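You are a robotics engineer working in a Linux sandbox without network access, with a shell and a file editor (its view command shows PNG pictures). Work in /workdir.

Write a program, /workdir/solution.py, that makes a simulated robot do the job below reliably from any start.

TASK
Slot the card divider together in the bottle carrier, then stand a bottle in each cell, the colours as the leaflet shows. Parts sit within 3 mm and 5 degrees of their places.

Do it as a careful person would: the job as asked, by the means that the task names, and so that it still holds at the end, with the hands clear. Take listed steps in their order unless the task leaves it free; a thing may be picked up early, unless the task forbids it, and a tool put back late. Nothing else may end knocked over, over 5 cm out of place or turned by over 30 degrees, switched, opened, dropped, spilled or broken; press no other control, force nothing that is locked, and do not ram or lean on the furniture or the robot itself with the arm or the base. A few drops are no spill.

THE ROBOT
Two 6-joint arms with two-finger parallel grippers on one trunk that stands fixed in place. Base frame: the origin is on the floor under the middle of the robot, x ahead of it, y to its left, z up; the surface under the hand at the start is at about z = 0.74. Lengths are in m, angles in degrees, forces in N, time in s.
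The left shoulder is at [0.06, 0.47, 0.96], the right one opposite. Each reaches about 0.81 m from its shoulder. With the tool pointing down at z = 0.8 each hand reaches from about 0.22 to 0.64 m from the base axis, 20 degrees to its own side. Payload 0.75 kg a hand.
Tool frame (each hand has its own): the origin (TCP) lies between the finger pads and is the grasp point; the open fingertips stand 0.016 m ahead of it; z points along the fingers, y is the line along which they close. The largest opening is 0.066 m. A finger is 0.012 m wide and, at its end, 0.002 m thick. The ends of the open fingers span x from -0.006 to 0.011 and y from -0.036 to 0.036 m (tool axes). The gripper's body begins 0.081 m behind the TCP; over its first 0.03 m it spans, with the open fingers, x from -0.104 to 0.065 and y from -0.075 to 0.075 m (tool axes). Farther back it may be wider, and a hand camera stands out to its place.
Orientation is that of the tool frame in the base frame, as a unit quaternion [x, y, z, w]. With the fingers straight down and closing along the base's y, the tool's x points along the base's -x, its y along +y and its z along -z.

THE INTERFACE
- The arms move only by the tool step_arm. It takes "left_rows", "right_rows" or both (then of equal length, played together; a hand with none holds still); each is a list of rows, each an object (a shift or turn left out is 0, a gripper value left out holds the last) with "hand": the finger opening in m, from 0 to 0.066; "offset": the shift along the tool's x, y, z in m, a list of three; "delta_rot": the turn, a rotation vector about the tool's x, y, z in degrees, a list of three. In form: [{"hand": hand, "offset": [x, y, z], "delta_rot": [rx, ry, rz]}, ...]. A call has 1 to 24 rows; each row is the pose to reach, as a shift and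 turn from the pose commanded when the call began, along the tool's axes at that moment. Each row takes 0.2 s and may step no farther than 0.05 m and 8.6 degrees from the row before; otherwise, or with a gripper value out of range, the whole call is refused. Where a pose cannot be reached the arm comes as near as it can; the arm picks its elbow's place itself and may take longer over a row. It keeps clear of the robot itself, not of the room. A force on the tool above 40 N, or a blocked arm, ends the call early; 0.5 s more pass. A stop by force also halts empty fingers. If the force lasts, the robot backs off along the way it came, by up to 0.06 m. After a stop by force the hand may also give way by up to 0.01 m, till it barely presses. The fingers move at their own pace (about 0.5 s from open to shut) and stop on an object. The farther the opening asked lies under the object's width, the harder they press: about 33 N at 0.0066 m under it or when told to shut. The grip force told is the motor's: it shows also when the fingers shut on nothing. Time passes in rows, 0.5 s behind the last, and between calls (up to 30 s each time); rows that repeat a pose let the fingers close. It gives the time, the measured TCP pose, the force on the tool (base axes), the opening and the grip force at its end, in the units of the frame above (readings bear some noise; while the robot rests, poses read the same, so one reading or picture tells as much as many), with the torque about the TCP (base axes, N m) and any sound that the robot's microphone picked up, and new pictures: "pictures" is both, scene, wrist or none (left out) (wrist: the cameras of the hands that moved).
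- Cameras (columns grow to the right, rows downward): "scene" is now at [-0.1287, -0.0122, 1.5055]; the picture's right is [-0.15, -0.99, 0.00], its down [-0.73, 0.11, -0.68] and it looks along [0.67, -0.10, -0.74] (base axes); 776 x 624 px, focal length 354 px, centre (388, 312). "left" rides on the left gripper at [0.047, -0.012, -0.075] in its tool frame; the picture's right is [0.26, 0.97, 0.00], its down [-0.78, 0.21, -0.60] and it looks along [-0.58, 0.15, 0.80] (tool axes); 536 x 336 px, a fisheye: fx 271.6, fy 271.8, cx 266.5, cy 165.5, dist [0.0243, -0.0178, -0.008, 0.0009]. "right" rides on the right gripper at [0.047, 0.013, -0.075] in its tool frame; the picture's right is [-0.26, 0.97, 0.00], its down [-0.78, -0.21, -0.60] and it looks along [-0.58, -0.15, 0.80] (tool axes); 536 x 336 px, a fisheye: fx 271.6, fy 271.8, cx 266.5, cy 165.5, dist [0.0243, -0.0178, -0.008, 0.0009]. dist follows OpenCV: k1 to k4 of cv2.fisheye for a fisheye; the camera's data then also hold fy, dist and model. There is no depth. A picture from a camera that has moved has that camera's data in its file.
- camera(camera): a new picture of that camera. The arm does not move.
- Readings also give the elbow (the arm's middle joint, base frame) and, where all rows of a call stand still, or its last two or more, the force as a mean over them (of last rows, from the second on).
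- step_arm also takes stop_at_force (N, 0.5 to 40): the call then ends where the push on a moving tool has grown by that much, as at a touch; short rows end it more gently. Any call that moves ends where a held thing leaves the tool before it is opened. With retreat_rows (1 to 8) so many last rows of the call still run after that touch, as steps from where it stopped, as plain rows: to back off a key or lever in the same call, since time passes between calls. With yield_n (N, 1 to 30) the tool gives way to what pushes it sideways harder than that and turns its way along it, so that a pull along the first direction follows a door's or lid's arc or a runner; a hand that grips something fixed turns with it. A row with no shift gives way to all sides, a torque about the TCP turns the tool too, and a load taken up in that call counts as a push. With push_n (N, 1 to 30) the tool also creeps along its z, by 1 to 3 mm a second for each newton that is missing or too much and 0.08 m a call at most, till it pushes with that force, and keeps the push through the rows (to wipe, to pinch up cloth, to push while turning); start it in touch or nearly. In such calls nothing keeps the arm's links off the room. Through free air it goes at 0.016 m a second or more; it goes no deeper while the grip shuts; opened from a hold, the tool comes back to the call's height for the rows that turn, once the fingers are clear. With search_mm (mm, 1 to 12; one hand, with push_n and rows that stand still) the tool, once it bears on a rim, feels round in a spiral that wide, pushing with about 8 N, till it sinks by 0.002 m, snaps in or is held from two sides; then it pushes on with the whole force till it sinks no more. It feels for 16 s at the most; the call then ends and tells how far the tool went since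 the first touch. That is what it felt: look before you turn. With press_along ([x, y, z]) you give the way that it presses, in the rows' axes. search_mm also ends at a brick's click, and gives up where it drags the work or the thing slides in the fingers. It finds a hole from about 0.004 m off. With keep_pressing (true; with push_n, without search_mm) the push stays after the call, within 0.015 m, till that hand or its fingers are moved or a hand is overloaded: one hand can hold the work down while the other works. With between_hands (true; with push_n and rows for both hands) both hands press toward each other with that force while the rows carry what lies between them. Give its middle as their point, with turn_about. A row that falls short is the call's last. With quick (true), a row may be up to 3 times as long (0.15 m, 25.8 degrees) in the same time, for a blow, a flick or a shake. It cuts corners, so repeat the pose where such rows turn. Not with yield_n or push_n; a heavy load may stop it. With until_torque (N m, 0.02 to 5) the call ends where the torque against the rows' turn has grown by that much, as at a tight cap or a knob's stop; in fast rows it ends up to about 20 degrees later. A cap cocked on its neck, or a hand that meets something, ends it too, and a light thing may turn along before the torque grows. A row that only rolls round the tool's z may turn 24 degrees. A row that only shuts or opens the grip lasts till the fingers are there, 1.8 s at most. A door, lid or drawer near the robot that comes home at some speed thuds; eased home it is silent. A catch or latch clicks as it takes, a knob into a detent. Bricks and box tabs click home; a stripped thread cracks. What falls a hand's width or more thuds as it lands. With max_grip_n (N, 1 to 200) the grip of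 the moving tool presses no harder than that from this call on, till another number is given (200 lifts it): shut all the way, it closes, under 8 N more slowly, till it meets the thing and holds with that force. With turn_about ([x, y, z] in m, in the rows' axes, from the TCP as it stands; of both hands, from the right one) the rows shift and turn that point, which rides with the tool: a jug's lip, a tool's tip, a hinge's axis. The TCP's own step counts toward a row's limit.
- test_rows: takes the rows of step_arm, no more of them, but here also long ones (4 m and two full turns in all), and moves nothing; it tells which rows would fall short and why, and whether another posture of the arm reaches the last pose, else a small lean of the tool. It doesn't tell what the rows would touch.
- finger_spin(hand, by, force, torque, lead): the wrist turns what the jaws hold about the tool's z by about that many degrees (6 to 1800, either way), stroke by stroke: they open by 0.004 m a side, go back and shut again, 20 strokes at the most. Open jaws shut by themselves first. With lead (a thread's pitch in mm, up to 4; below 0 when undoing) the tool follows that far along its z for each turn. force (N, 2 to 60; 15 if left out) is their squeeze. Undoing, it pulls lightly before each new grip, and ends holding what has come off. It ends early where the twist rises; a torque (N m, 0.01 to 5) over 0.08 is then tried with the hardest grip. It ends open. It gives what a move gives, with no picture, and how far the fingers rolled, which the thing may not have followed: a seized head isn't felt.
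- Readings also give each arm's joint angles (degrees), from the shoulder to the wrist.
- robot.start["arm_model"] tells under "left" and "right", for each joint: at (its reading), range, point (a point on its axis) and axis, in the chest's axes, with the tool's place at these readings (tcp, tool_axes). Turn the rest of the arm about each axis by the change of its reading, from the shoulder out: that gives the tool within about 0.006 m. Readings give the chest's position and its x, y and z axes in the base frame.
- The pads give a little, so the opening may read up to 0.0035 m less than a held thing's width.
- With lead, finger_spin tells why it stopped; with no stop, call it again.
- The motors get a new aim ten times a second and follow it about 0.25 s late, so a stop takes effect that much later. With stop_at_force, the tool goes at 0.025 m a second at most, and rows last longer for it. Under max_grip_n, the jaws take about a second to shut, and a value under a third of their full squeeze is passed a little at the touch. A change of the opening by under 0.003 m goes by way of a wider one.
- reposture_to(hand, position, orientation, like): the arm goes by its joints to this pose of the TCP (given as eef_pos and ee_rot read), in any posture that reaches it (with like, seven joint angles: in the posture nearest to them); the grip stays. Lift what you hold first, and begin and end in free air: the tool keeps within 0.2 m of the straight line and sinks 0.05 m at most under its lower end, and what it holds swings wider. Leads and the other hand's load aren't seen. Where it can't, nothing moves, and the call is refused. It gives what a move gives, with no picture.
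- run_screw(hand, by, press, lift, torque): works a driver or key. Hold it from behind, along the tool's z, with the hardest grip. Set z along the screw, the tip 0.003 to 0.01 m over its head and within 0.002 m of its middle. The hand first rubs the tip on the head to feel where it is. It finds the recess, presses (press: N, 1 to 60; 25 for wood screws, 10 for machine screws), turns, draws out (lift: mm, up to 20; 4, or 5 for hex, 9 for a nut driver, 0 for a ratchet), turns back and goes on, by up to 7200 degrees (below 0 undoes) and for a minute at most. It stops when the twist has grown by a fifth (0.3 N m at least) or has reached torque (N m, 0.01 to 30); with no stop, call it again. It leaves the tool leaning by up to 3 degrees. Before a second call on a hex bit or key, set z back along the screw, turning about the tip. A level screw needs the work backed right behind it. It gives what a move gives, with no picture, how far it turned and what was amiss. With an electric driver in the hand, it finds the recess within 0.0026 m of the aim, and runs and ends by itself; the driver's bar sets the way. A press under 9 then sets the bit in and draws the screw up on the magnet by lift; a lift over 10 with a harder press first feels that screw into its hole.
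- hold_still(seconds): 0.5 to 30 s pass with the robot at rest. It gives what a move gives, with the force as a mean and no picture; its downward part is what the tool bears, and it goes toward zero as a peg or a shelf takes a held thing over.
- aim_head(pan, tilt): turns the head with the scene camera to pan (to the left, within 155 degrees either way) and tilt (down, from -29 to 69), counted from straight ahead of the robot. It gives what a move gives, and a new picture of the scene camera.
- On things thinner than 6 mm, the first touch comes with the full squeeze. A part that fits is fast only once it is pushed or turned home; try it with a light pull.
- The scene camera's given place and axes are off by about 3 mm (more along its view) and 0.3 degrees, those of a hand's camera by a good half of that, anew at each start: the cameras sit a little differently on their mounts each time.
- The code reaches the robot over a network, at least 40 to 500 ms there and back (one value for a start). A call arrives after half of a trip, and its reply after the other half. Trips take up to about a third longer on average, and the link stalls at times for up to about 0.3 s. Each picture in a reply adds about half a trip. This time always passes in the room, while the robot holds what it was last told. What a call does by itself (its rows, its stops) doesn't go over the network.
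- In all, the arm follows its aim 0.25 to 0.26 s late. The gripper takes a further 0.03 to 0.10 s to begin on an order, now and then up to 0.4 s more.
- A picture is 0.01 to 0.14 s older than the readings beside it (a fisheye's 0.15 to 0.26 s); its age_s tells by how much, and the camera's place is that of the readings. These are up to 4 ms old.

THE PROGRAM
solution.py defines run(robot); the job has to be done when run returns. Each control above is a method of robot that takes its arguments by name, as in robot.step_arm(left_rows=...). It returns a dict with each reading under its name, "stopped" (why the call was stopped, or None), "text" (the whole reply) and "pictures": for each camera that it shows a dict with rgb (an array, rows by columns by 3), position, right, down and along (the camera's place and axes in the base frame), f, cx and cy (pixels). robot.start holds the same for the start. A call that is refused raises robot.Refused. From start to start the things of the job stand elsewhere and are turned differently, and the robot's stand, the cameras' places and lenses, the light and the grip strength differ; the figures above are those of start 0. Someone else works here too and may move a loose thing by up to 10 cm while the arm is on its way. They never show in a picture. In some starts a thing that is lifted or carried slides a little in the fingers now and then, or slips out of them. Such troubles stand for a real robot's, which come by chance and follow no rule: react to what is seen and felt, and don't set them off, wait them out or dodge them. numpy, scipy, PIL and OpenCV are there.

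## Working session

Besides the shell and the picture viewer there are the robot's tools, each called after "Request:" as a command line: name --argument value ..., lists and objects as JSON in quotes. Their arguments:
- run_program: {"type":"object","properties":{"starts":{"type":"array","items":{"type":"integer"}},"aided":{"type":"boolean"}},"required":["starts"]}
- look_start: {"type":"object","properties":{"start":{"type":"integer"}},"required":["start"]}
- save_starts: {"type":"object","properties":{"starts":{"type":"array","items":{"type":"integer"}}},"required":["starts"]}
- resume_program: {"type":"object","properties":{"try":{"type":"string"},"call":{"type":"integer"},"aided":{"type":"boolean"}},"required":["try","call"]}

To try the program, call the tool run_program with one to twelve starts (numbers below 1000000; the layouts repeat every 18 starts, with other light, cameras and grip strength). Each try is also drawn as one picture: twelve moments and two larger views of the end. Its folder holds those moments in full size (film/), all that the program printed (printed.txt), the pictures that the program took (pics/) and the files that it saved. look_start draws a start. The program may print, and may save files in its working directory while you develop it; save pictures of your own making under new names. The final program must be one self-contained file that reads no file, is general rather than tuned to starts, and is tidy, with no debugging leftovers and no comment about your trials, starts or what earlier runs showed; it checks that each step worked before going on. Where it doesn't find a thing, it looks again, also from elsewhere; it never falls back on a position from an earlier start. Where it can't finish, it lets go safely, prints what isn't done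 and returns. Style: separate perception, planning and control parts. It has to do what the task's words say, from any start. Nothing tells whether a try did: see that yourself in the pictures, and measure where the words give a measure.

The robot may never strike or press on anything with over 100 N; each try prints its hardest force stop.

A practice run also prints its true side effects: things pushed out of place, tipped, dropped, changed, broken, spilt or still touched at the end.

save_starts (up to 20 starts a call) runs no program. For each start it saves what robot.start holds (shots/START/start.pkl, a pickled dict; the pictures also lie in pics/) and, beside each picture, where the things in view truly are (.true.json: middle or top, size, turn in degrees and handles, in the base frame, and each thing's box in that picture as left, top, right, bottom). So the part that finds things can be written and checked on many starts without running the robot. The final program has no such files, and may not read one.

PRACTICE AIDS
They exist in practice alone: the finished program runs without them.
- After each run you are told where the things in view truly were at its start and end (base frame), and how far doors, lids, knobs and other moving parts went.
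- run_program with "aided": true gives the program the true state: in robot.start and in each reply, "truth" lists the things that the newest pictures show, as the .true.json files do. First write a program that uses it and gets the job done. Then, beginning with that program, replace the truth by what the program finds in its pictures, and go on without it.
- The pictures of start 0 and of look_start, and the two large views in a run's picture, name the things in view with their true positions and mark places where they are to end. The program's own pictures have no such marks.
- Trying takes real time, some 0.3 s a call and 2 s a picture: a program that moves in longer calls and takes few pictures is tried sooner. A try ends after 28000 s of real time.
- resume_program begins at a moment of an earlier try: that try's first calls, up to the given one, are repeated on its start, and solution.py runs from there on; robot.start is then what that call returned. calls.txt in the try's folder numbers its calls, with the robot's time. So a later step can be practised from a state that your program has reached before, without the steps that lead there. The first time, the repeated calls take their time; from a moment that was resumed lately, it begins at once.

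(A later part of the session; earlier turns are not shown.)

```bash
cd /workdir && cat src/a_geometry.py src/b_shapes.py
```

```text
"""Slot the card divider into the bottle carrier and fill its cells as the leaflet shows.

Parts: geometry (frames, sizes, the arms' kinematics), perception (contour fits, the survey of the table, the leaflet),
planning (clearance, grasps, paths) and control (arm motion, skills, the job).
Lengths are in metres, angles in radians; a pose is a 4 x 4 matrix, a twist is [shift, rotation vector].
"""
import itertools
from dataclasses import dataclass, field, replace

import cv2
import numpy as np
from scipy.ndimage import map_coordinates, maximum_filter
from scipy.spatial import KDTree
from scipy.spatial.transform import Rotation, Slerp

# ======================================================================================================================
# Geometry
# ======================================================================================================================

MM = 0.001
DEG = np.pi / 180
X, Y, Z = np.eye(3)
SIDES = ("left", "right")

TABLE = 0.74
# A thing's frame is at the middle of its foot, x along its length, z up.
SIZE = {
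    "carrier": np.array([0.205, 0.105, 0.055]),
    "mat": np.array([0.2596, 0.1596, 0.002]),
    "long": np.array([0.196, 0.003, 0.082]),
    "short": np.array([0.096, 0.003, 0.082]),
    "stand": np.array([0.040, 0.028, 0.018]),
    "bottle": np.array([0.042, 0.042, 0.138]),
    "leaflet": np.array([0.420, 0.002, 0.297]),
}
STRIPS = ("long", "short")
WALL = 0.004
FLOOR = 0.004
PITCH = 0.05
STRIP_HEIGHT = SIZE["long"][2]
BOTTLE_RADIUS, BOTTLE_HEIGHT, CAP_RADIUS = 0.021, 0.138, 0.0103
BOTTLE_PROFILE = [(0.019, 0.0), (0.021, 0.002), (0.021, 0.088), (0.0165, 0.099), (0.008, 0.107)]


def unit(v):
    return v / (np.linalg.norm(v, axis=-1, keepdims=True) + 1e-12)


def rot(axis, angle):
    """Rotation matrix (or a stack of them) about a unit axis."""
    k = np.cross(np.eye(3), axis)
    angle = np.asarray(angle, float)[..., None, None]
    return np.eye(3) + np.sin(angle) * k + (1 - np.cos(angle)) * (k @ k)


def pose(position=(0, 0, 0), rotation=np.eye(3)):
    position = np.asarray(position, float)
    T = np.zeros(np.broadcast_shapes(position.shape[:-1], rotation.shape[:-2]) + (4, 4))
    T[..., :3, :3], T[..., :3, 3], T[..., 3, 3] = rotation, position, 1
    return T


def on_table(x, y, yaw=0.0, height=0.0):
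    return pose([x, y, TABLE + height], rot(Z, yaw))


def inverse(T):
    return np.linalg.inv(T)


def carry(T, points):
    """Points given in the frame T, in the frame that T is given in."""
    return np.asarray(points, float) @ T[:3, :3].T + T[:3, 3]


def shifted(T, shift):
    return pose(shift) @ T


def twisted(T, twist, pivot):
    """The pose turned about the pivot and shifted."""
    R = Rotation.from_rotvec(twist[3:]).as_matrix()
    return pose(pivot - R @ pivot + twist[:3], R) @ T


def twist_between(A, B, pivot):
    """The twist about the pivot that takes pose A to pose B."""
    D = B @ inverse(A)
    return np.r_[carry(D, pivot) - pivot, Rotation.from_matrix(D[:3, :3]).as_rotvec()]


def repivot(old, new):
    """Matrix that turns a twist about one pivot into the same motion about another."""
    M = np.eye(6)
    M[:3, 3:] = np.cross(np.asarray(new) - old, np.eye(3))
    return M


def line(A, B, steps):
    """Poses from A (left out) straight to B."""
    twist = twist_between(A, B, A[:3, 3])
    return np.array([twisted(A, twist * (k + 1) / steps, A[:3, 3]) for k in range(steps)])


def heading(v):
    return np.arctan2(v[..., 1], v[..., 0])


def lean(T):
    return np.arccos(np.clip(T[2, 2], -1, 1))


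def flat_distance(A, B):
    return np.linalg.norm(A[:2, 3] - B[:2, 3])


def tool_rotation(azimuth, tilt, roll=np.pi):
    """Fingers tilted from straight down toward the azimuth; at a roll of pi the hand's camera is on top."""
    return rot(Z, azimuth) @ rot(Y, np.pi - np.asarray(tilt)) @ rot(Z, roll)


HALF_TURN = pose(rotation=rot(Z, np.pi))


class Chain:
    """Kinematics of one arm, both as its motors read and as it truly stands.

    `errors` holds six joint offsets, six sags per N m of gravity torque, a shift of the whole arm, and the twist of
    the hand's camera on its mount. `slack` is what these left unexplained in the last picture.
    """

    UPPER_ARM = np.array([0.05955, 0.0, 0.3])
    FOREARM = 0.3
    HAND = 0.1997
    ERROR_SPREAD = np.r_[np.array([2, 1.5, 2, 3.5, 3, 4, 0.01, 0.1, 0.3, 0.3, 0.3, 0.3]) * DEG,
                         [8 * MM] * 3, [1.3 * MM] * 3, [0.2 * DEG] * 3]

    def __init__(self, side, start):
        model = start["arm_model"][side]
        limits = np.delete(model["range"], 2, axis=0) * DEG
        self.side = side
        self.signs = np.array([-1, 1, 1, -1, 1, -1]) if model["axis"][0][2] < 0 else np.ones(6)
        self.low, self.high = limits.T
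        self.shoulder = np.array(model["point"][1]) + np.round(start["chest position"], 3)
        self.errors = np.zeros(len(self.ERROR_SPREAD))
        self.slack = np.eye(4)

    def links(self, q):
        """Elbow, wrist and the rotations of the six links."""
        rotations = [rot(Z, q[..., 0])]
        for k, axis in enumerate((Y, Y, Z, Y, Z), 1):
            rotations.append(rotations[-1] @ rot(axis, q[..., k]))
        elbow = self.shoulder + rotations[1] @ self.UPPER_ARM
        return elbow, elbow + rotations[2][..., 2] * self.FOREARM, rotations

    def read_pose(self, q):
        _, wrist, rotations = self.links(q)
        return pose(wrist + rotations[5][..., 2] * self.HAND, rotations[5])

    def gravity(self, q):
        """Torque of the arm's weight about each joint."""
        elbow, wrist, R = self.links(q)
        weights = [(1, 7.8, self.shoulder + R[1] @ [0.02, 0, 0.21]), (2, 2.9, elbow + R[2] @ [0, 0, 0.105]),
                   (3, 3.9, elbow + R[2] @ [0, 0, 0.25]), (4, 1.1, wrist + R[4] @ [0, 0, 0.047]),
                   (5, 5.9, wrist + R[5] @ [-0.024, 0, 0.11])]
        origins = [self.shoulder, self.shoulder, elbow, wrist, wrist, wrist]
        axes = [R[k][..., column] for k, column in enumerate((2, 1, 1, 2, 1, 2))]
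        torque = np.zeros(q.shape)
        for joint, (link, weight, centre) in itertools.product(range(1, 6), weights):
            if link >= joint:
                arm, axis = centre - origins[joint], axes[joint]
                torque[..., joint] += weight * (arm[..., 0] * axis[..., 1] - arm[..., 1] * axis[..., 0])
        return torque

    def true_joints(self, q, errors=None):
        errors = self.errors if errors is None else errors
        return q + errors[..., :6] + errors[..., 6:12] * self.gravity(q)

    def modelled_pose(self, q, errors):
        return shifted(self.read_pose(self.true_joints(q, errors)), errors[..., 12:15])

    def true_pose(self, q):
        return self.modelled_pose(q, self.errors) @ self.slack

    def wrist_offset(self, T):
        """From the shoulder to the wrist for a true tool pose."""
        return T[..., :3, 3] - T[..., :3, 2] * self.HAND - self.errors[12:15] - self.shoulder

    def solve(self, T):
        """Joint readings at which the tool truly has the pose T (elbow up); NaN beyond reach."""
        T = T @ inverse(self.slack)
        wrist = self.wrist_offset(T)
        span, upper = np.linalg.norm(wrist, axis=-1), np.linalg.norm(self.UPPER_ARM)
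        crank = np.arctan2(self.UPPER_ARM[0], self.UPPER_ARM[2])
        with np.errstate(invalid="ignore"):
            elbow = np.arccos((span ** 2 - upper ** 2 - self.FOREARM ** 2) / (2 * upper * self.FOREARM)) + crank
            rise = np.arccos((span ** 2 + upper ** 2 - self.FOREARM ** 2) / (2 * upper * span))
        shoulder = np.arccos(wrist[..., 2] / span) - rise - crank
        M = np.swapaxes(rot(Z, heading(wrist)) @ rot(Y, shoulder + elbow), -1, -2) @ T[..., :3, :3]
        true = np.stack([heading(wrist), shoulder, elbow, np.arctan2(M[..., 1, 2], M[..., 0, 2]),
                         np.arccos(np.clip(M[..., 2, 2], -1, 1)), np.arctan2(M[..., 2, 1], -M[..., 2, 0])], -1)
        q = true - self.errors[:6]
        return q - self.errors[6:12] * self.gravity(q)

    def divide(self, stops, shift, turn):
        """Joint angles from the first stop (left out) through the others, no step moving the tool by more."""
        path = []
        for a, b in zip(stops, stops[1:]):
            steps, excess = 0, np.inf
            while excess > 1:
                steps = max(steps + 1, int(steps * min(excess, 100)))
                q = np.linspace(a, b, steps + 1)
                T = self.read_pose(q)
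                D = inverse(T[:-1]) @ T[1:]
                excess = max(np.linalg.norm(D[:, :3, 3], axis=1).max() / shift, np.abs(b - a).max() / steps / 2 / turn,
                             Rotation.from_matrix(D[:, :3, :3]).magnitude().max() / turn)
            path.extend(q[1:])

    def jacobian(self, q):
        """Twist of the tool about its TCP for each joint."""
        elbow, wrist, R = self.links(q)
        tcp = wrist + R[5][:, 2] * self.HAND
        axes = np.array([R[k][:, column] for k, column in enumerate((2, 1, 1, 2, 1, 2))])
        origins = np.array([self.shoulder, self.shoulder, elbow, wrist, wrist, wrist])
        return np.c_[np.cross(axes, tcp - origins), axes].T

    def joints_from(self, reply):
        """Joint angles that best agree with both the rounded joint readings and the read tool pose."""
        q = np.delete(reply[self.side + "_joint angles"], 2) * DEG * self.signs
        read = pose(reply[self.side + "_eef_pos"], Rotation.from_quat(reply[self.side + "_ee_rot"]).as_matrix())
        weight = 1 / np.r_[[0.2 * MM] * 3, [0.05 * DEG] * 3]
        rows = np.r_[self.jacobian(q) * weight[:, None], np.eye(6) / (0.035 * DEG)]
        gap = twist_between(self.read_pose(q), read, read[:3, 3]) * weight
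        return q + np.linalg.lstsq(rows, np.r_[gap, np.zeros(6)], rcond=None)[0]


@dataclass(eq=False)
class Thing:
    kind: str
    pose: np.ndarray
    colour: str = ""

    @property
    def name(self):
        return f"{self.colour} {self.kind}{' strip' * (self.kind in STRIPS)}".strip()

    @property
    def top(self):
        return carry(self.pose, Z * SIZE[self.kind][2])

    def solids(self):
        """Blocks that make up the thing: (pose of the middle, half sizes, rounding of the upright edges)."""
        x, y, z = SIZE[self.kind] / 2
        if self.kind == "carrier":
            blocks = [([s * (x - WALL / 2), 0, z], [WALL / 2, y, z], 0) for s in (-1, 1)]
            blocks += [([0, s * (y - WALL / 2), z], [x, WALL / 2, z], 0) for s in (-1, 1)]
        elif self.kind == "bottle":
            blocks = [([0, 0, 0.05], [x, y, 0.05], x), ([0, 0, z], [CAP_RADIUS, CAP_RADIUS, z], CAP_RADIUS)]
        else:
            blocks = [([0, 0, z], [x, y, z], 0)]
        return [(self.pose @ pose(middle), np.array(half), rounding) for middle, half, rounding in blocks]


def mirrored(rows, axis):
    """The rows together with their mirror images."""
    rows = np.array(rows, float)
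    return np.r_[rows, rows * np.where(np.arange(rows.shape[1]) == axis, -1, 1)]


# Balls (x, y, z, radius) in the tool frame that cover one shut finger and the rest of the hand.
FINGER_BALLS = mirrored([[3, 1, 12, 3.5], [5, 3, 3, 5], [8, 6, -8, 7], [11, 9, -20, 9], [14, 12, -34, 12],
                         [17, 15, -52, 16], [17, 20, -72, 18]], 0) * MM
HAND_BALLS = np.r_[mirrored(mirrored([[14, 20, -93, 22], [14, 57, -93, 22]], 0), 1),
                   [[-85, 0, -113, 30], [-45, 0, -105, 22], [52, 0, -88, 22], [0, 0, -130, 36], [0, 0, -165, 36]]] * MM


def hand_balls(opening):
    return np.r_[mirrored(FINGER_BALLS + [0, opening / 2, 0, 0], 1), HAND_BALLS]


def load_balls(kind, in_hand):
    """Balls that cover a thing which has the given pose in the tool frame."""
    if kind == "bottle":
        centres, radius = np.outer([0.018, 0.04, 0.062, 0.084], Z), BOTTLE_RADIUS + 2 * MM
    else:
        length, radius = SIZE[kind][0], 0.012
        along = np.linspace(0.008 - length / 2, length / 2 - 0.008, round(length / 0.02))
        centres = [[x, 0, z] for x in along for z in (0.008, 0.04, 0.074)]
    return np.c_[carry(in_hand, centres), np.full(len(centres), radius)]


def arm_balls(chain, q, tool_balls):
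    """Centres (for one posture or many) and radii of the tool's balls and of those along the arm's links."""
    elbow, wrist, R = chain.links(chain.true_joints(q))
    tcp = wrist + R[5][..., 2] * chain.HAND
    tool = tcp[..., None, :] + tool_balls[:, :3] @ np.swapaxes(R[5], -1, -2)
    share = np.linspace(0, 1, 7)[:-1, None]
    links = [a[..., None, :] + share * (b - a)[..., None, :] for a, b in ((wrist, elbow), (elbow, chain.shoulder))]
    return np.concatenate([tool, *links], -2) + chain.errors[12:15], np.r_[tool_balls[:, 3], np.full(12, 0.042)]
```

```bash
cd /workdir && cat src/c_fit.py
```

```text
# ======================================================================================================================
# Perception: pictures and outlines
# ======================================================================================================================

COLOURS = ("clear", "green", "amber", "blue")
# Colour weights under which the inside of an outline reads higher than its outside.
TINTS = {"bright": (0.25, 0.25, 0.25), "dark": (-0.25, -0.25, -0.25), "brown": (0.8, 0.0, -0.8),
         "green": (-0.6, 1.0, -0.4), "amber": (0.9, -0.5, -0.4), "blue": (-0.5, -0.4, 0.9)}
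CONTRAST = 0.07
EDGE_NOISE = 1.5
WORK_AREA = np.array([[0.16, -0.72], [0.92, 0.6]])
# The leaflet leans back, and its view of the filled carrier from above is at its lower right.
LEAFLET_LEAN, PLAN_MIDDLE, PLAN_PITCH = 30 * DEG, np.array([0.128, 0, 0.065]), 0.033
# Two convex pieces that cover one shut finger, in the tool frame.
FINGER_HULLS = [np.array(corners) * MM for corners in (
    [[-4, 1, 18], [6, 0, 18], [-18, 4, -42], [18, 4, -50], [-22, 30, -46], [22, 26, -46]],
    [[-19, 4, -38], [-22, 7, -78], [-20, 36, -50], [27, 10, -48], [23, 28, -50], [27, 6, -58], [31, 26, -58],
     [30, 7, -82], [14, 28, -76]])]


def frame_of(picture):
    u, _, v = np.linalg.svd(np.c_[picture["right"], picture["down"], picture["along"]])
    return pose(picture["position"], u @ v)


class Lens:
    """Projection of one camera; a hand's camera also knows its mount, and so what the fingers hide."""

    def __init__(self, picture, mount=None):
        self.shape = picture["rgb"].shape[:2]
        self.focal = np.array([picture["f"], picture.get("fy", picture["f"])])
        self.centre = np.array([picture["cx"], picture["cy"]])
        self.fisheye = picture.get("dist")
        self.mount = mount
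        self.masks = {}

    def project(self, points):
        """Pixels of points given in the camera's frame."""
        radius = np.linalg.norm(points[..., :2], axis=-1, keepdims=True) + 1e-12
        angle = np.minimum(np.arctan2(radius, points[..., 2:]), 1.4)
        if self.fisheye is None:
            out = np.tan(angle)
        else:
            out = angle * np.polyval(np.r_[self.fisheye[::-1], 1], angle ** 2)
        return self.centre + self.focal * points[..., :2] * out / radius

    def mask(self, opening):
        """The pixels that show the room."""
        key = round(opening / MM)
        if key not in self.masks:
            mask = np.ones(self.shape, np.uint8)
            if self.mount is not None:
                pixels = np.moveaxis(np.indices(self.shape)[::-1], 0, -1)
                mask[np.linalg.norm((pixels - self.centre) / self.focal, axis=-1) > 1.03] = 0
                for corners, side in itertools.product(FINGER_HULLS, (-1, 1)):
                    corners = carry(inverse(self.mount), (corners + Y * opening / 2) * [1, side, 1])
                    points = np.linspace(corners[:, None], corners[None], 8).reshape(-1, 3)
                    cv2.fillConvexPoly(mask, cv2.convexHull(self.project(points).astype(np.int32)), 0)
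            self.masks[key] = cv2.erode(mask, np.ones((9, 9)), borderValue=0).astype(bool)
        return self.masks[key]

    def shows(self, pixels, opening):
        return at_pixels(self.mask(opening), pixels)


def at_pixels(image, pixels):
    """Values of the nearest pixels; the picture's border stands for all that lies beyond it."""
    columns = np.clip(pixels[..., 0] + 0.5, 0, image.shape[1] - 1).astype(np.intp)
    return image[np.clip(pixels[..., 1] + 0.5, 0, image.shape[0] - 1).astype(np.intp), columns]


def hidden(eye, points, things, balls=None):
    """Which points are hidden from the eye by the things or the balls."""
    rays = points - eye
    blocked = np.zeros(len(points), bool)
    for T, half, _ in (solid for thing in things for solid in thing.solids()):
        origin, way = (eye - T[:3, 3]) @ T[:3, :3], rays @ T[:3, :3] + 1e-12
        near, far = ((s * np.sign(way) * half - origin) / way for s in (-1, 1))
        blocked |= (near.max(1) < np.minimum(far.min(1), 0.99)) & (far.min(1) > 0)
    if balls is not None:
        centres, length = balls[0] - eye, np.linalg.norm(rays, axis=1, keepdims=True)
        along = unit(rays) @ centres.T
        miss = (centres ** 2).sum(1) - along ** 2
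        blocked |= ((along > 0) & (along < length) & (miss < balls[1] ** 2)).any(1)
    return blocked


class View:
    """A picture with its camera's pose, the balls of the arms in it, and colours relative to the table's."""

    def __init__(self, rgb, lens, camera_pose, balls, opening=0.0):
        self.lens, self.pose, self.balls, self.opening = lens, camera_pose, balls, opening
        spots = np.mgrid[0.2:0.8:0.01, -0.6:0.6:0.01, TABLE:TABLE + 1].reshape(3, -1).T
        pixels = self.project(spots[self.sees(spots, [])])
        table = np.median(at_pixels(rgb, pixels) if len(pixels) else rgb.reshape(-1, 3), axis=0)
        self.colours = cv2.GaussianBlur((rgb / np.maximum(table, 10)).astype(np.float32), (0, 0), 0.6)
        self.tints = np.einsum("tc,vuc->tvu", np.float32(list(TINTS.values())), self.colours, order="C")

    @property
    def eye(self):
        return self.pose[:3, 3]

    def project(self, points):
        return self.lens.project((points - self.eye) @ self.pose[:3, :3])

    def sees(self, points, others):
        seen = self.lens.shows(self.project(points), self.opening)
        seen[seen] = ~hidden(self.eye, points[seen], others, self.balls)
        return seen


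def rectangle(x, y, z):
    return np.array([[x, y, z], [-x, y, z], [-x, -y, z], [x, -y, z]])


def ring(radius, z):
    return rot(Z, np.arange(48) * np.pi / 24) @ [radius, 0, z]


BOTTLE_BODY = np.concatenate([ring(radius, height) for radius, height in BOTTLE_PROFILE])


def patches(thing):
    """Convex patches of the thing, the top one first: corners in its own frame, tint, height up to which it counts."""
    x, y, z = SIZE[thing.kind] * [0.5, 0.5, 1]
    block = np.r_[rectangle(x, y, z), rectangle(x, y, 0)]
    if thing.kind == "mat":
        return [(block, "dark", np.inf)]
    if thing.kind == "leaflet":
        return [(block, "bright", np.inf), (PLAN_MIDDLE + rectangle(0.068, 0.035, 0)[:, [0, 2, 1]], "dark", np.inf)]
    if thing.kind == "carrier":
        return [(rectangle(x, y, z), "bright", np.inf), (rectangle(x - WALL, y - WALL, z), "dark", np.inf)]
    if thing.kind == "bottle":
        cap, glass = ("bright", "dark") if thing.colour == "clear" else (thing.colour,) * 2
        return [(ring(CAP_RADIUS, z), cap, np.inf), (BOTTLE_BODY, glass, BOTTLE_PROFILE[-2][1])]
    return [(rectangle(x, y, z), "bright", np.inf), (block, "brown", z - MM)]


def contour(corners, eye, spacing):
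    """Points and tangents along the outline of the corners as the eye sees it, clockwise and an angle apart."""
    ahead = unit(unit(corners - eye).mean(0))
    right = unit(np.cross(ahead, X if abs(ahead[0]) < 0.8 else Y))
    local = (corners - eye) @ np.c_[right, np.cross(ahead, right), ahead]
    flat = local[:, :2] / np.maximum(local[:, 2:], 1e-3)
    loop = corners[cv2.convexHull(np.float32(flat * 1000), returnPoints=False).ravel()]
    sides = np.roll(loop, -1, 0) - loop
    ends = np.cumsum(np.linalg.norm(unit(loop + sides - eye) - unit(loop - eye), axis=1))
    count = max(int(ends[-1] / spacing), 10)
    place = np.interp((np.arange(count) + 0.5) / count * ends[-1], np.r_[0, ends], np.arange(len(loop) + 1))
    side = np.minimum(place.astype(int), len(loop) - 1)
    return loop[side] + sides[side] * (place - side)[:, None], unit(sides[side])


class Outline:
    """The visible edge points of a thing in a view, and how they move with a twist of the thing about the pivot."""

    SPACING = 4.0

    def __init__(self, view, thing, others, pivot):
        self.view, self.thing = view, thing
        eye = carry(inverse(thing.pose), view.eye)
        parts = []
        for patch, (corners, tint, ceiling) in enumerate(patches(thing)):
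            points, tangents = contour(corners, eye, self.SPACING / view.lens.focal[0])
            labels = np.tile([patch, list(TINTS).index(tint)], (len(points), 1))
            part = np.c_[carry(thing.pose, points), tangents @ thing.pose[:3, :3].T, labels]
            parts.append(part[points[:, 2] < ceiling])
        table = np.concatenate(parts)
        table = table[view.sees(table[:, :3], [other for other in others if other is not thing])]
        points, tangents = table[:, :3], table[:, 3:6]
        self.patch, self.tint = table[:, 6:].T.astype(int)
        self.pixels = view.project(points)
        slope = np.stack([view.project(points + 1e-5 * axis) - self.pixels for axis in (X, Y, Z)], -1) / 1e-5
        self.normals = unit(np.einsum("nij,nj->ni", slope, tangents))[:, ::-1] * [1, -1]
        self.motion = np.concatenate([slope, np.cross((points - pivot)[:, None], slope)], -1)

    def edges(self, reach):
        """For each point the offset along its normal to the best edge within reach, and that edge's strength."""
        steps = np.arange(-2 * reach - 3, 2 * reach + 4) / 2
        pixels = self.pixels[:, None] + steps[:, None] * self.normals[:, None]
        where = [np.broadcast_to(self.tint[:, None], pixels.shape[:2]), pixels[..., 1], pixels[..., 0]]
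        profile = map_coordinates(self.view.tints, where, order=1, mode="nearest")
        drop = (profile[:, :-4] - profile[:, 4:]) / CONTRAST
        before, here, after, steps = drop[:, :-2], drop[:, 1:-1], drop[:, 2:], steps[3:-3]
        strength = np.where((here >= before) & (here > after), np.maximum(here, 0), 0)
        best = (np.arange(len(drop)), (np.tanh(strength / 2) / (1 + (steps / reach) ** 2)).argmax(1))
        between = (before - after)[best] / np.minimum((before - 2 * here + after)[best], -1e-6) / 4
        return steps[best[1]] + np.clip(between, -0.5, 0.5), np.clip(1.5 * strength[best] - 0.5, 0, 1)

    def match(self, twists, stride):
        """How much of the outline lies on edges after each of the twists, roughly."""
        image, part = self.view.tints, slice(None, None, stride)
        pixels = np.float32(self.pixels[part]) + np.tensordot(np.float32(twists), np.float32(self.motion[part]), (1, 2))
        levels = []
        for side in (-2, 2):
            spot = (pixels + np.float32(side * self.normals[part] + 0.5)).astype(np.int32)
            levels.append(image[self.tint[part], spot[..., 1].clip(0, image.shape[1] - 1),
                                spot[..., 0].clip(0, image.shape[2] - 1)])
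        return np.tanh((levels[0] - levels[1]) / (3 * CONTRAST)).sum(1)

    def hits(self):
        """For each point, whether it lies on an edge."""
        offsets, strength = self.edges(2)
        return (np.abs(offsets) < 1.3) * strength


def coarse_search(outlines, motions):
    """The values of unit normal unknowns that best lay the outlines on edges; motions map them to twists."""
    slopes = np.concatenate([outline.motion @ motion for outline, motion in zip(outlines, motions)])
    _, travel, axes = np.linalg.svd(slopes.reshape(-1, slopes.shape[-1]) / np.sqrt(len(slopes)), full_matrices=False)
    stride, random = len(slopes) // 140 + 1, np.random.default_rng(0)

    def merit(values):
        flat = values.reshape(-1, len(travel))
        match = sum(outline.match(flat @ motion.T, stride) for outline, motion in zip(outlines, motions))
        return (match - 0.5 * (flat ** 2).sum(1)).reshape(values.shape[:-1])

    count = int(np.clip(30 * np.prod(np.maximum(travel / 1.5, 1)), 200, 40000))
    values = 1.2 * random.normal(size=(count, len(travel)))
    values = values[np.argsort(-merit(values))[:8 + count // 800]]
    for pixels in (3, 3, 2, 2, 1, 1, 0.5):
        steps = random.normal(size=(len(values), 40, len(travel))) / np.sqrt(4 + 2 * (travel / pixels) ** 2) @ axes
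        steps[:, 0] = 0
        merits = merit(values[:, None] + steps)
        values = values + steps[np.arange(len(values)), merits.argmax(1)]
    return values[merits.max(1).argmax()]


@dataclass(eq=False)
class Play:
    """How some things or views may be off together: the columns of spread are twists about the pivot, one sigma each.

    A fit leaves here what the pictures told about them, as an information matrix over those columns.
    """
    members: list
    spread: np.ndarray
    pivot: np.ndarray
    information: np.ndarray = None


def play_in(frame, members, shift, turn):
    """Play along and about the axes of a frame."""
    sigma = np.r_[shift, turn]
    return Play(members, (np.kron(np.eye(2), frame[:3, :3]) * sigma)[:, sigma > 0], frame[:3, 3])


def sliding(thing, shift, turn=0.0, riders=()):
    """Play of a thing on the table."""
    return play_in(pose(thing.pose[:3, 3]), [thing, *riders], [shift, shift, 0], [0, 0, turn])


def fit(views, things, plays, others=()):
    """Move things and views within their play till the things' outlines lie on the pictures' edges."""
    pivot, hiders = things[0].top, list({*things, *others})
    ends = np.cumsum([play.spread.shape[1] for play in plays])
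    columns = [slice(end - play.spread.shape[1], end) for play, end in zip(plays, ends)]
    motion = {node: np.zeros((6, ends[-1])) for node in [*views, *hiders, *(m for p in plays for m in p.members)]}
    for play, span in zip(plays, columns):
        for member in play.members:
            motion[member][:, span] = repivot(play.pivot, pivot) @ play.spread
    pairs = [(view, thing, motion[thing] - motion[view]) for view in views for thing in things]
    pairs = [pair for pair in pairs if pair[2].any()]
    values = np.zeros(ends[-1])

    def advance(step):
        values[:] += step
        for play, span in zip(plays, columns):
            for member in play.members:
                member.pose = twisted(member.pose, play.spread @ step[span], play.pivot)

    for span in columns:
        own = [(Outline(view, thing, hiders, pivot), relative[:, span]) for view, thing, relative in pairs
               if relative[:, span].any() and not relative[:, span.stop:].any()]
        if sum(len(outline.pixels) for outline, _ in own) >= 10:
            advance(np.eye(len(values))[:, span] @ coarse_search(*zip(*own)))
    for reach in (5, 3, 2, 2):
        outlines = [Outline(view, thing, hiders, pivot) for view, thing, _ in pairs]
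        rows = np.concatenate([np.einsum("ni,nij->nj", outline.normals, outline.motion) @ pair[2]
                               for outline, pair in zip(outlines, pairs)])
        offsets, strength = np.concatenate([outline.edges(reach) for outline in outlines], axis=1)
        step = np.zeros(len(values))
        for _ in range(5):
            weights = strength / (1 + ((offsets - rows @ step) / (0.4 * reach)) ** 2) / EDGE_NOISE ** 2
            normal = rows.T @ (rows * weights[:, None]) + np.eye(len(values))
            step = np.linalg.solve(normal, rows.T @ (weights * offsets) - values)
        advance(step)
    for play, span in zip(plays, columns):
        play.information = inverse(inverse(normal)[span, span]) - np.eye(span.stop - span.start)


def support(views, thing, others=(), patch=None):
    """The share of the thing's visible outline that lies on edges; little that is visible counts against it."""
    outlines = [Outline(view, thing, others, thing.top) for view in views]
    hits = np.concatenate([outline.hits()[(outline.patch == patch) | (patch is None)] for outline in outlines])
    return hits.sum() / (len(hits) + 2)


class Calibration:
    """Learns an arm's errors from pictures in which its camera's pose was found."""

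    SCATTER = np.diag(np.r_[[0.8 * MM] * 3, [0.15 * DEG] * 3] ** 2)

    def __init__(self, chain, q, picture):
        self.chain = chain
        self.given_mount = inverse(chain.read_pose(q)) @ frame_of(picture)
        self.lens = Lens(picture, self.given_mount)
        self.covariance = np.diag(chain.ERROR_SPREAD ** 2)
        self.sightings = []

    def mount(self, errors):
        return self.given_mount @ pose(errors[..., 15:18], Rotation.from_rotvec(errors[..., 18:21]).as_matrix())

    def camera_pose(self, q, errors):
        return self.chain.modelled_pose(q, errors) @ self.mount(errors)

    def slopes(self, q, pivot):
        """The camera's pose, and its twist about the pivot for each error."""
        errors = self.chain.errors
        T = self.camera_pose(q, errors)
        D = self.camera_pose(q, errors + 1e-6 * np.eye(len(errors))) @ inverse(T) - np.eye(4)
        return T, np.c_[D[:, :3] @ np.r_[pivot, 1], D[:, 2, 1], D[:, 0, 2], D[:, 1, 0]].T / 1e-6

    def play(self, q, members):
        pivot = self.chain.true_pose(q)[:3, 3]
        slopes = self.slopes(q, pivot)[1]
        return Play(members, np.linalg.cholesky(slopes @ self.covariance @ slopes.T + self.SCATTER), pivot)

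    def learn(self, q, expected, seen, play):
        """Add a sighting and estimate the errors anew from all of them."""
        unspread = inverse(play.spread)
        values = unspread @ twist_between(expected, seen, play.pivot)
        information = unspread.T @ play.information @ unspread
        damping = inverse(np.eye(6) + information @ self.SCATTER)
        self.sightings.append((q, seen, play.pivot, damping @ information, damping @ unspread.T @ values))
        for _ in range(2):
            normal = np.diag(self.chain.ERROR_SPREAD ** -2.0)
            pull = -normal @ self.chain.errors
            for joints, camera, pivot, weight, held_back in self.sightings:
                T, slopes = self.slopes(joints, pivot)
                normal += slopes.T @ weight @ slopes
                pull += slopes.T @ (weight @ twist_between(T, camera, pivot) + held_back)
            self.covariance = inverse(normal)
            self.chain.errors += self.covariance @ pull
        self.lens.mount, self.lens.masks = self.mount(self.chain.errors), {}

    def pin(self, q, seen):
        """Make the arm's pose agree with where its camera was seen to be."""
        self.chain.slack = inverse(self.chain.modelled_pose(q, self.chain.errors)) @ seen @ inverse(
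            self.mount(self.chain.errors))
```

```bash
cd /workdir && cat src/d_survey.py
```

```text
# ======================================================================================================================
# Perception: finding the things and reading the leaflet
# ======================================================================================================================

GRID = 0.002


def colour_votes(views, points, others):
    """How many sightings of the points show each of the bottles' colours."""
    seen = np.concatenate([at_pixels(view.colours, view.project(points[view.sees(points, others)])) for view in views])
    tinge = seen @ np.transpose([TINTS[colour] for colour in COLOURS[1:]]) / (seen.mean(1, keepdims=True) + 0.05)
    return np.bincount(np.c_[np.full(len(seen), 0.25), tinge].argmax(1), minlength=len(COLOURS))


def cap_colour(views, bottle, others):
    votes = colour_votes(views, carry(bottle.pose, ring(CAP_RADIUS / 2, BOTTLE_HEIGHT)),
                         [other for other in others if other is not bottle])
    return COLOURS[votes.argmax()] if votes.any() else None


class Level:
    """The edges of several views laid on one level plane, in which the tops of standing things are matched."""

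    def __init__(self, views, height, others, area=WORK_AREA):
        axes = [np.arange(low, high, GRID) for low, high in area.T]
        self.spots = np.stack(np.broadcast_arrays(axes[0][:, None], axes[1], height), -1)
        self.layers = []
        for view in views:
            sparse = self.spots[1::3, 1::3]
            seen = view.sees(sparse.reshape(-1, 3), others).reshape(sparse.shape[:2])
            seen = cv2.resize(np.float32(seen), self.spots.shape[1::-1])
            self.layers.append((view, np.float32(view.project(self.spots)), seen))

    def matches(self, model, turns, count):
        """Copies of the model where its top fits best, tried at so many turns within a half turn."""
        corners, tint, _ = patches(model)[0]
        slopes, cover = 0, 0
        for view, pixels, seen in self.layers:
            slope = np.array(np.gradient(cv2.remap(view.tints[list(TINTS).index(tint)], pixels, None, cv2.INTER_LINEAR)))
            slopes, cover = slopes + seen * slope / (np.hypot(*slope) + CONTRAST), cover + seen
        points, tangents = contour(corners, 10 * Z, 0.05 * GRID)
        if model.kind == "carrier":
            inner = contour(patches(model)[1][0], 10 * Z, 0.05 * GRID)
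            points, tangents = np.r_[points, inner[0]], np.r_[tangents, -inner[1]]
        yaws, scores = np.arange(turns) * np.pi / turns, []
        for turn in rot(Z, yaws):
            cells, inward = np.rint(points @ turn.T / GRID).astype(int)[:, :2], np.cross(tangents, Z) @ turn.T
            half = np.abs(cells).max(0)
            kernels = np.zeros((*(2 * half + 1), 3), np.float32)
            np.add.at(kernels, tuple((cells + half).T), (inward + Z) / len(points))
            along_x, along_y, seen = (cv2.filter2D(image, -1, kernels[..., k], borderType=cv2.BORDER_CONSTANT)
                                      for k, image in enumerate((*slopes, cover)))
            scores.append((along_x + along_y) / (seen + 0.5))
        best = np.max(scores, axis=0)
        peaks = np.argwhere(best == maximum_filter(best, 15))
        return [replace(model, pose=on_table(*self.spots[i, j, :2], yaws[np.argmax([s[i, j] for s in scores])],
                                             model.pose[2, 3] - TABLE))
                for i, j in peaks[np.argsort(-best[tuple(peaks.T)])[:count]]]


def confirm(views, candidates, others, least):
    """Fit each candidate where it stands; those with enough support, the best first."""
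    rated = []
    for thing in candidates:
        fit(views, [thing], [sliding(thing, 3 * MM, 2 * DEG * (thing.kind != "bottle"))], others)
        rated.append((likeness(views, thing, others), thing))
    return [thing for rating, thing in sorted(rated, key=lambda pair: -pair[0]) if rating >= least]


def likeness(views, thing, others):
    """How well the views agree that the thing is where its pose says, from 0 to 1."""
    if thing.kind == "bottle" and cap_colour(views, thing, others) != thing.colour:
        return 0.0
    top, rest = (support(views, thing, others, patch) for patch in (0, 1))
    return top if thing.colour == "clear" else (top + rest) / 2


def apart(candidates, distance):
    """The candidates without those that stand within the distance of an earlier one."""
    kept = []
    for thing in candidates:
        if all(flat_distance(thing.pose, other.pose) > distance for other in kept):
            kept.append(thing)
    return kept


def find_carrier(views):
    """The carrier, its x axis toward the robot's right, or None."""
    model = Thing("carrier", on_table(0, 0, height=SIZE["mat"][2]))
    for carrier in confirm(views, Level(views, model.top[2], []).matches(model, 60, 4), [], 0.55):
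        if carrier.pose[1, 0] > 0:
            carrier.pose = carrier.pose @ HALF_TURN
        return carrier
    return None


def find_mat(views, carrier):
    mat = Thing("mat", shifted(carrier.pose, -Z * SIZE["mat"][2]))
    fit(views, [mat], [sliding(mat, 0.015, 4 * DEG)], [carrier])
    return mat if support(views, mat, [carrier]) > 0.5 else None


def find_strips(views, kinds, others, area=WORK_AREA):
    """Standing strips, at most one for each entry of kinds."""
    level, found = Level(views, TABLE + STRIP_HEIGHT, others, area), []
    for kind, turns in (("long", 60), ("short", 36)):
        if kind in kinds:
            candidates = level.matches(Thing(kind, on_table(0, 0)), turns, 6 + 3 * kinds.count(kind))
            candidates = [strip for strip in candidates if not overlaps(strip, others + found)]
            found += apart(confirm(views, candidates, others + found, 0.55), 0.025)[:kinds.count(kind)]
    return found


def find_bottles(views, colours, others, area=WORK_AREA):
    """Standing bottles, at most one for each entry of colours."""
    level, found = Level(views, TABLE + BOTTLE_HEIGHT, others, area), []
    for colour in sorted(set(colours), key=COLOURS.index, reverse=True):
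        candidates = level.matches(Thing("bottle", on_table(0, 0), colour), 1, 4 + colours.count(colour))
        candidates = [bottle for bottle in candidates if not overlaps(bottle, others + found)]
        found += apart(confirm(views, candidates, others + found, 0.55), 0.04)[:colours.count(colour)]
    return found


def overlaps(thing, others):
    """Whether the middle of the thing lies in or right beside the ground plan of another."""
    middle = carry(thing.pose, Z * SIZE[thing.kind][2] / 2)
    return any((np.abs(carry(inverse(other.pose), middle)[:2]) < SIZE[other.kind][:2] / 2 + 0.01).all()
               for other in others if other.kind not in ("mat", "stand"))


def find_leaflet(views):
    guesses = [Thing("leaflet", on_table(x, y, -np.pi / 2, 0.008) @ pose(rotation=rot(X, -LEAFLET_LEAN)))
               for x in (0.62, 0.72, 0.82) for y in (-0.24, -0.08, 0.08, 0.24)]
    for shift, turn, kept in ((0.045, 8 * DEG, 3), (0.01, 3 * DEG, 1)):
        for leaflet in guesses:
            fit(views, [leaflet], [sliding(leaflet, shift, turn)])
        guesses = sorted(guesses, key=lambda leaflet: -likeness(views, leaflet, []))[:kept]
    return guesses[0] if likeness(views, guesses[0], []) > 0.5 else None


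def read_leaflet(views, leaflet, others):
    """The colours of the cells, the front row first and each from the left; None unless all are plain to see."""
    colours = []
    for row, column in itertools.product((-0.5, 0.5), (-1.5, -0.5, 0.5, 1.5)):
        disc = PLAN_MIDDLE + (X * column + Z * row) * PLAN_PITCH + ring(0.27 * PLAN_PITCH, 0)[:, [0, 2, 1]]
        votes = colour_votes(views, carry(leaflet.pose, disc), [other for other in others if other is not leaflet])
        if votes.max() < max(15, 0.7 * votes.sum()):
            return None
        colours.append(COLOURS[votes.argmax()])
    return colours
```

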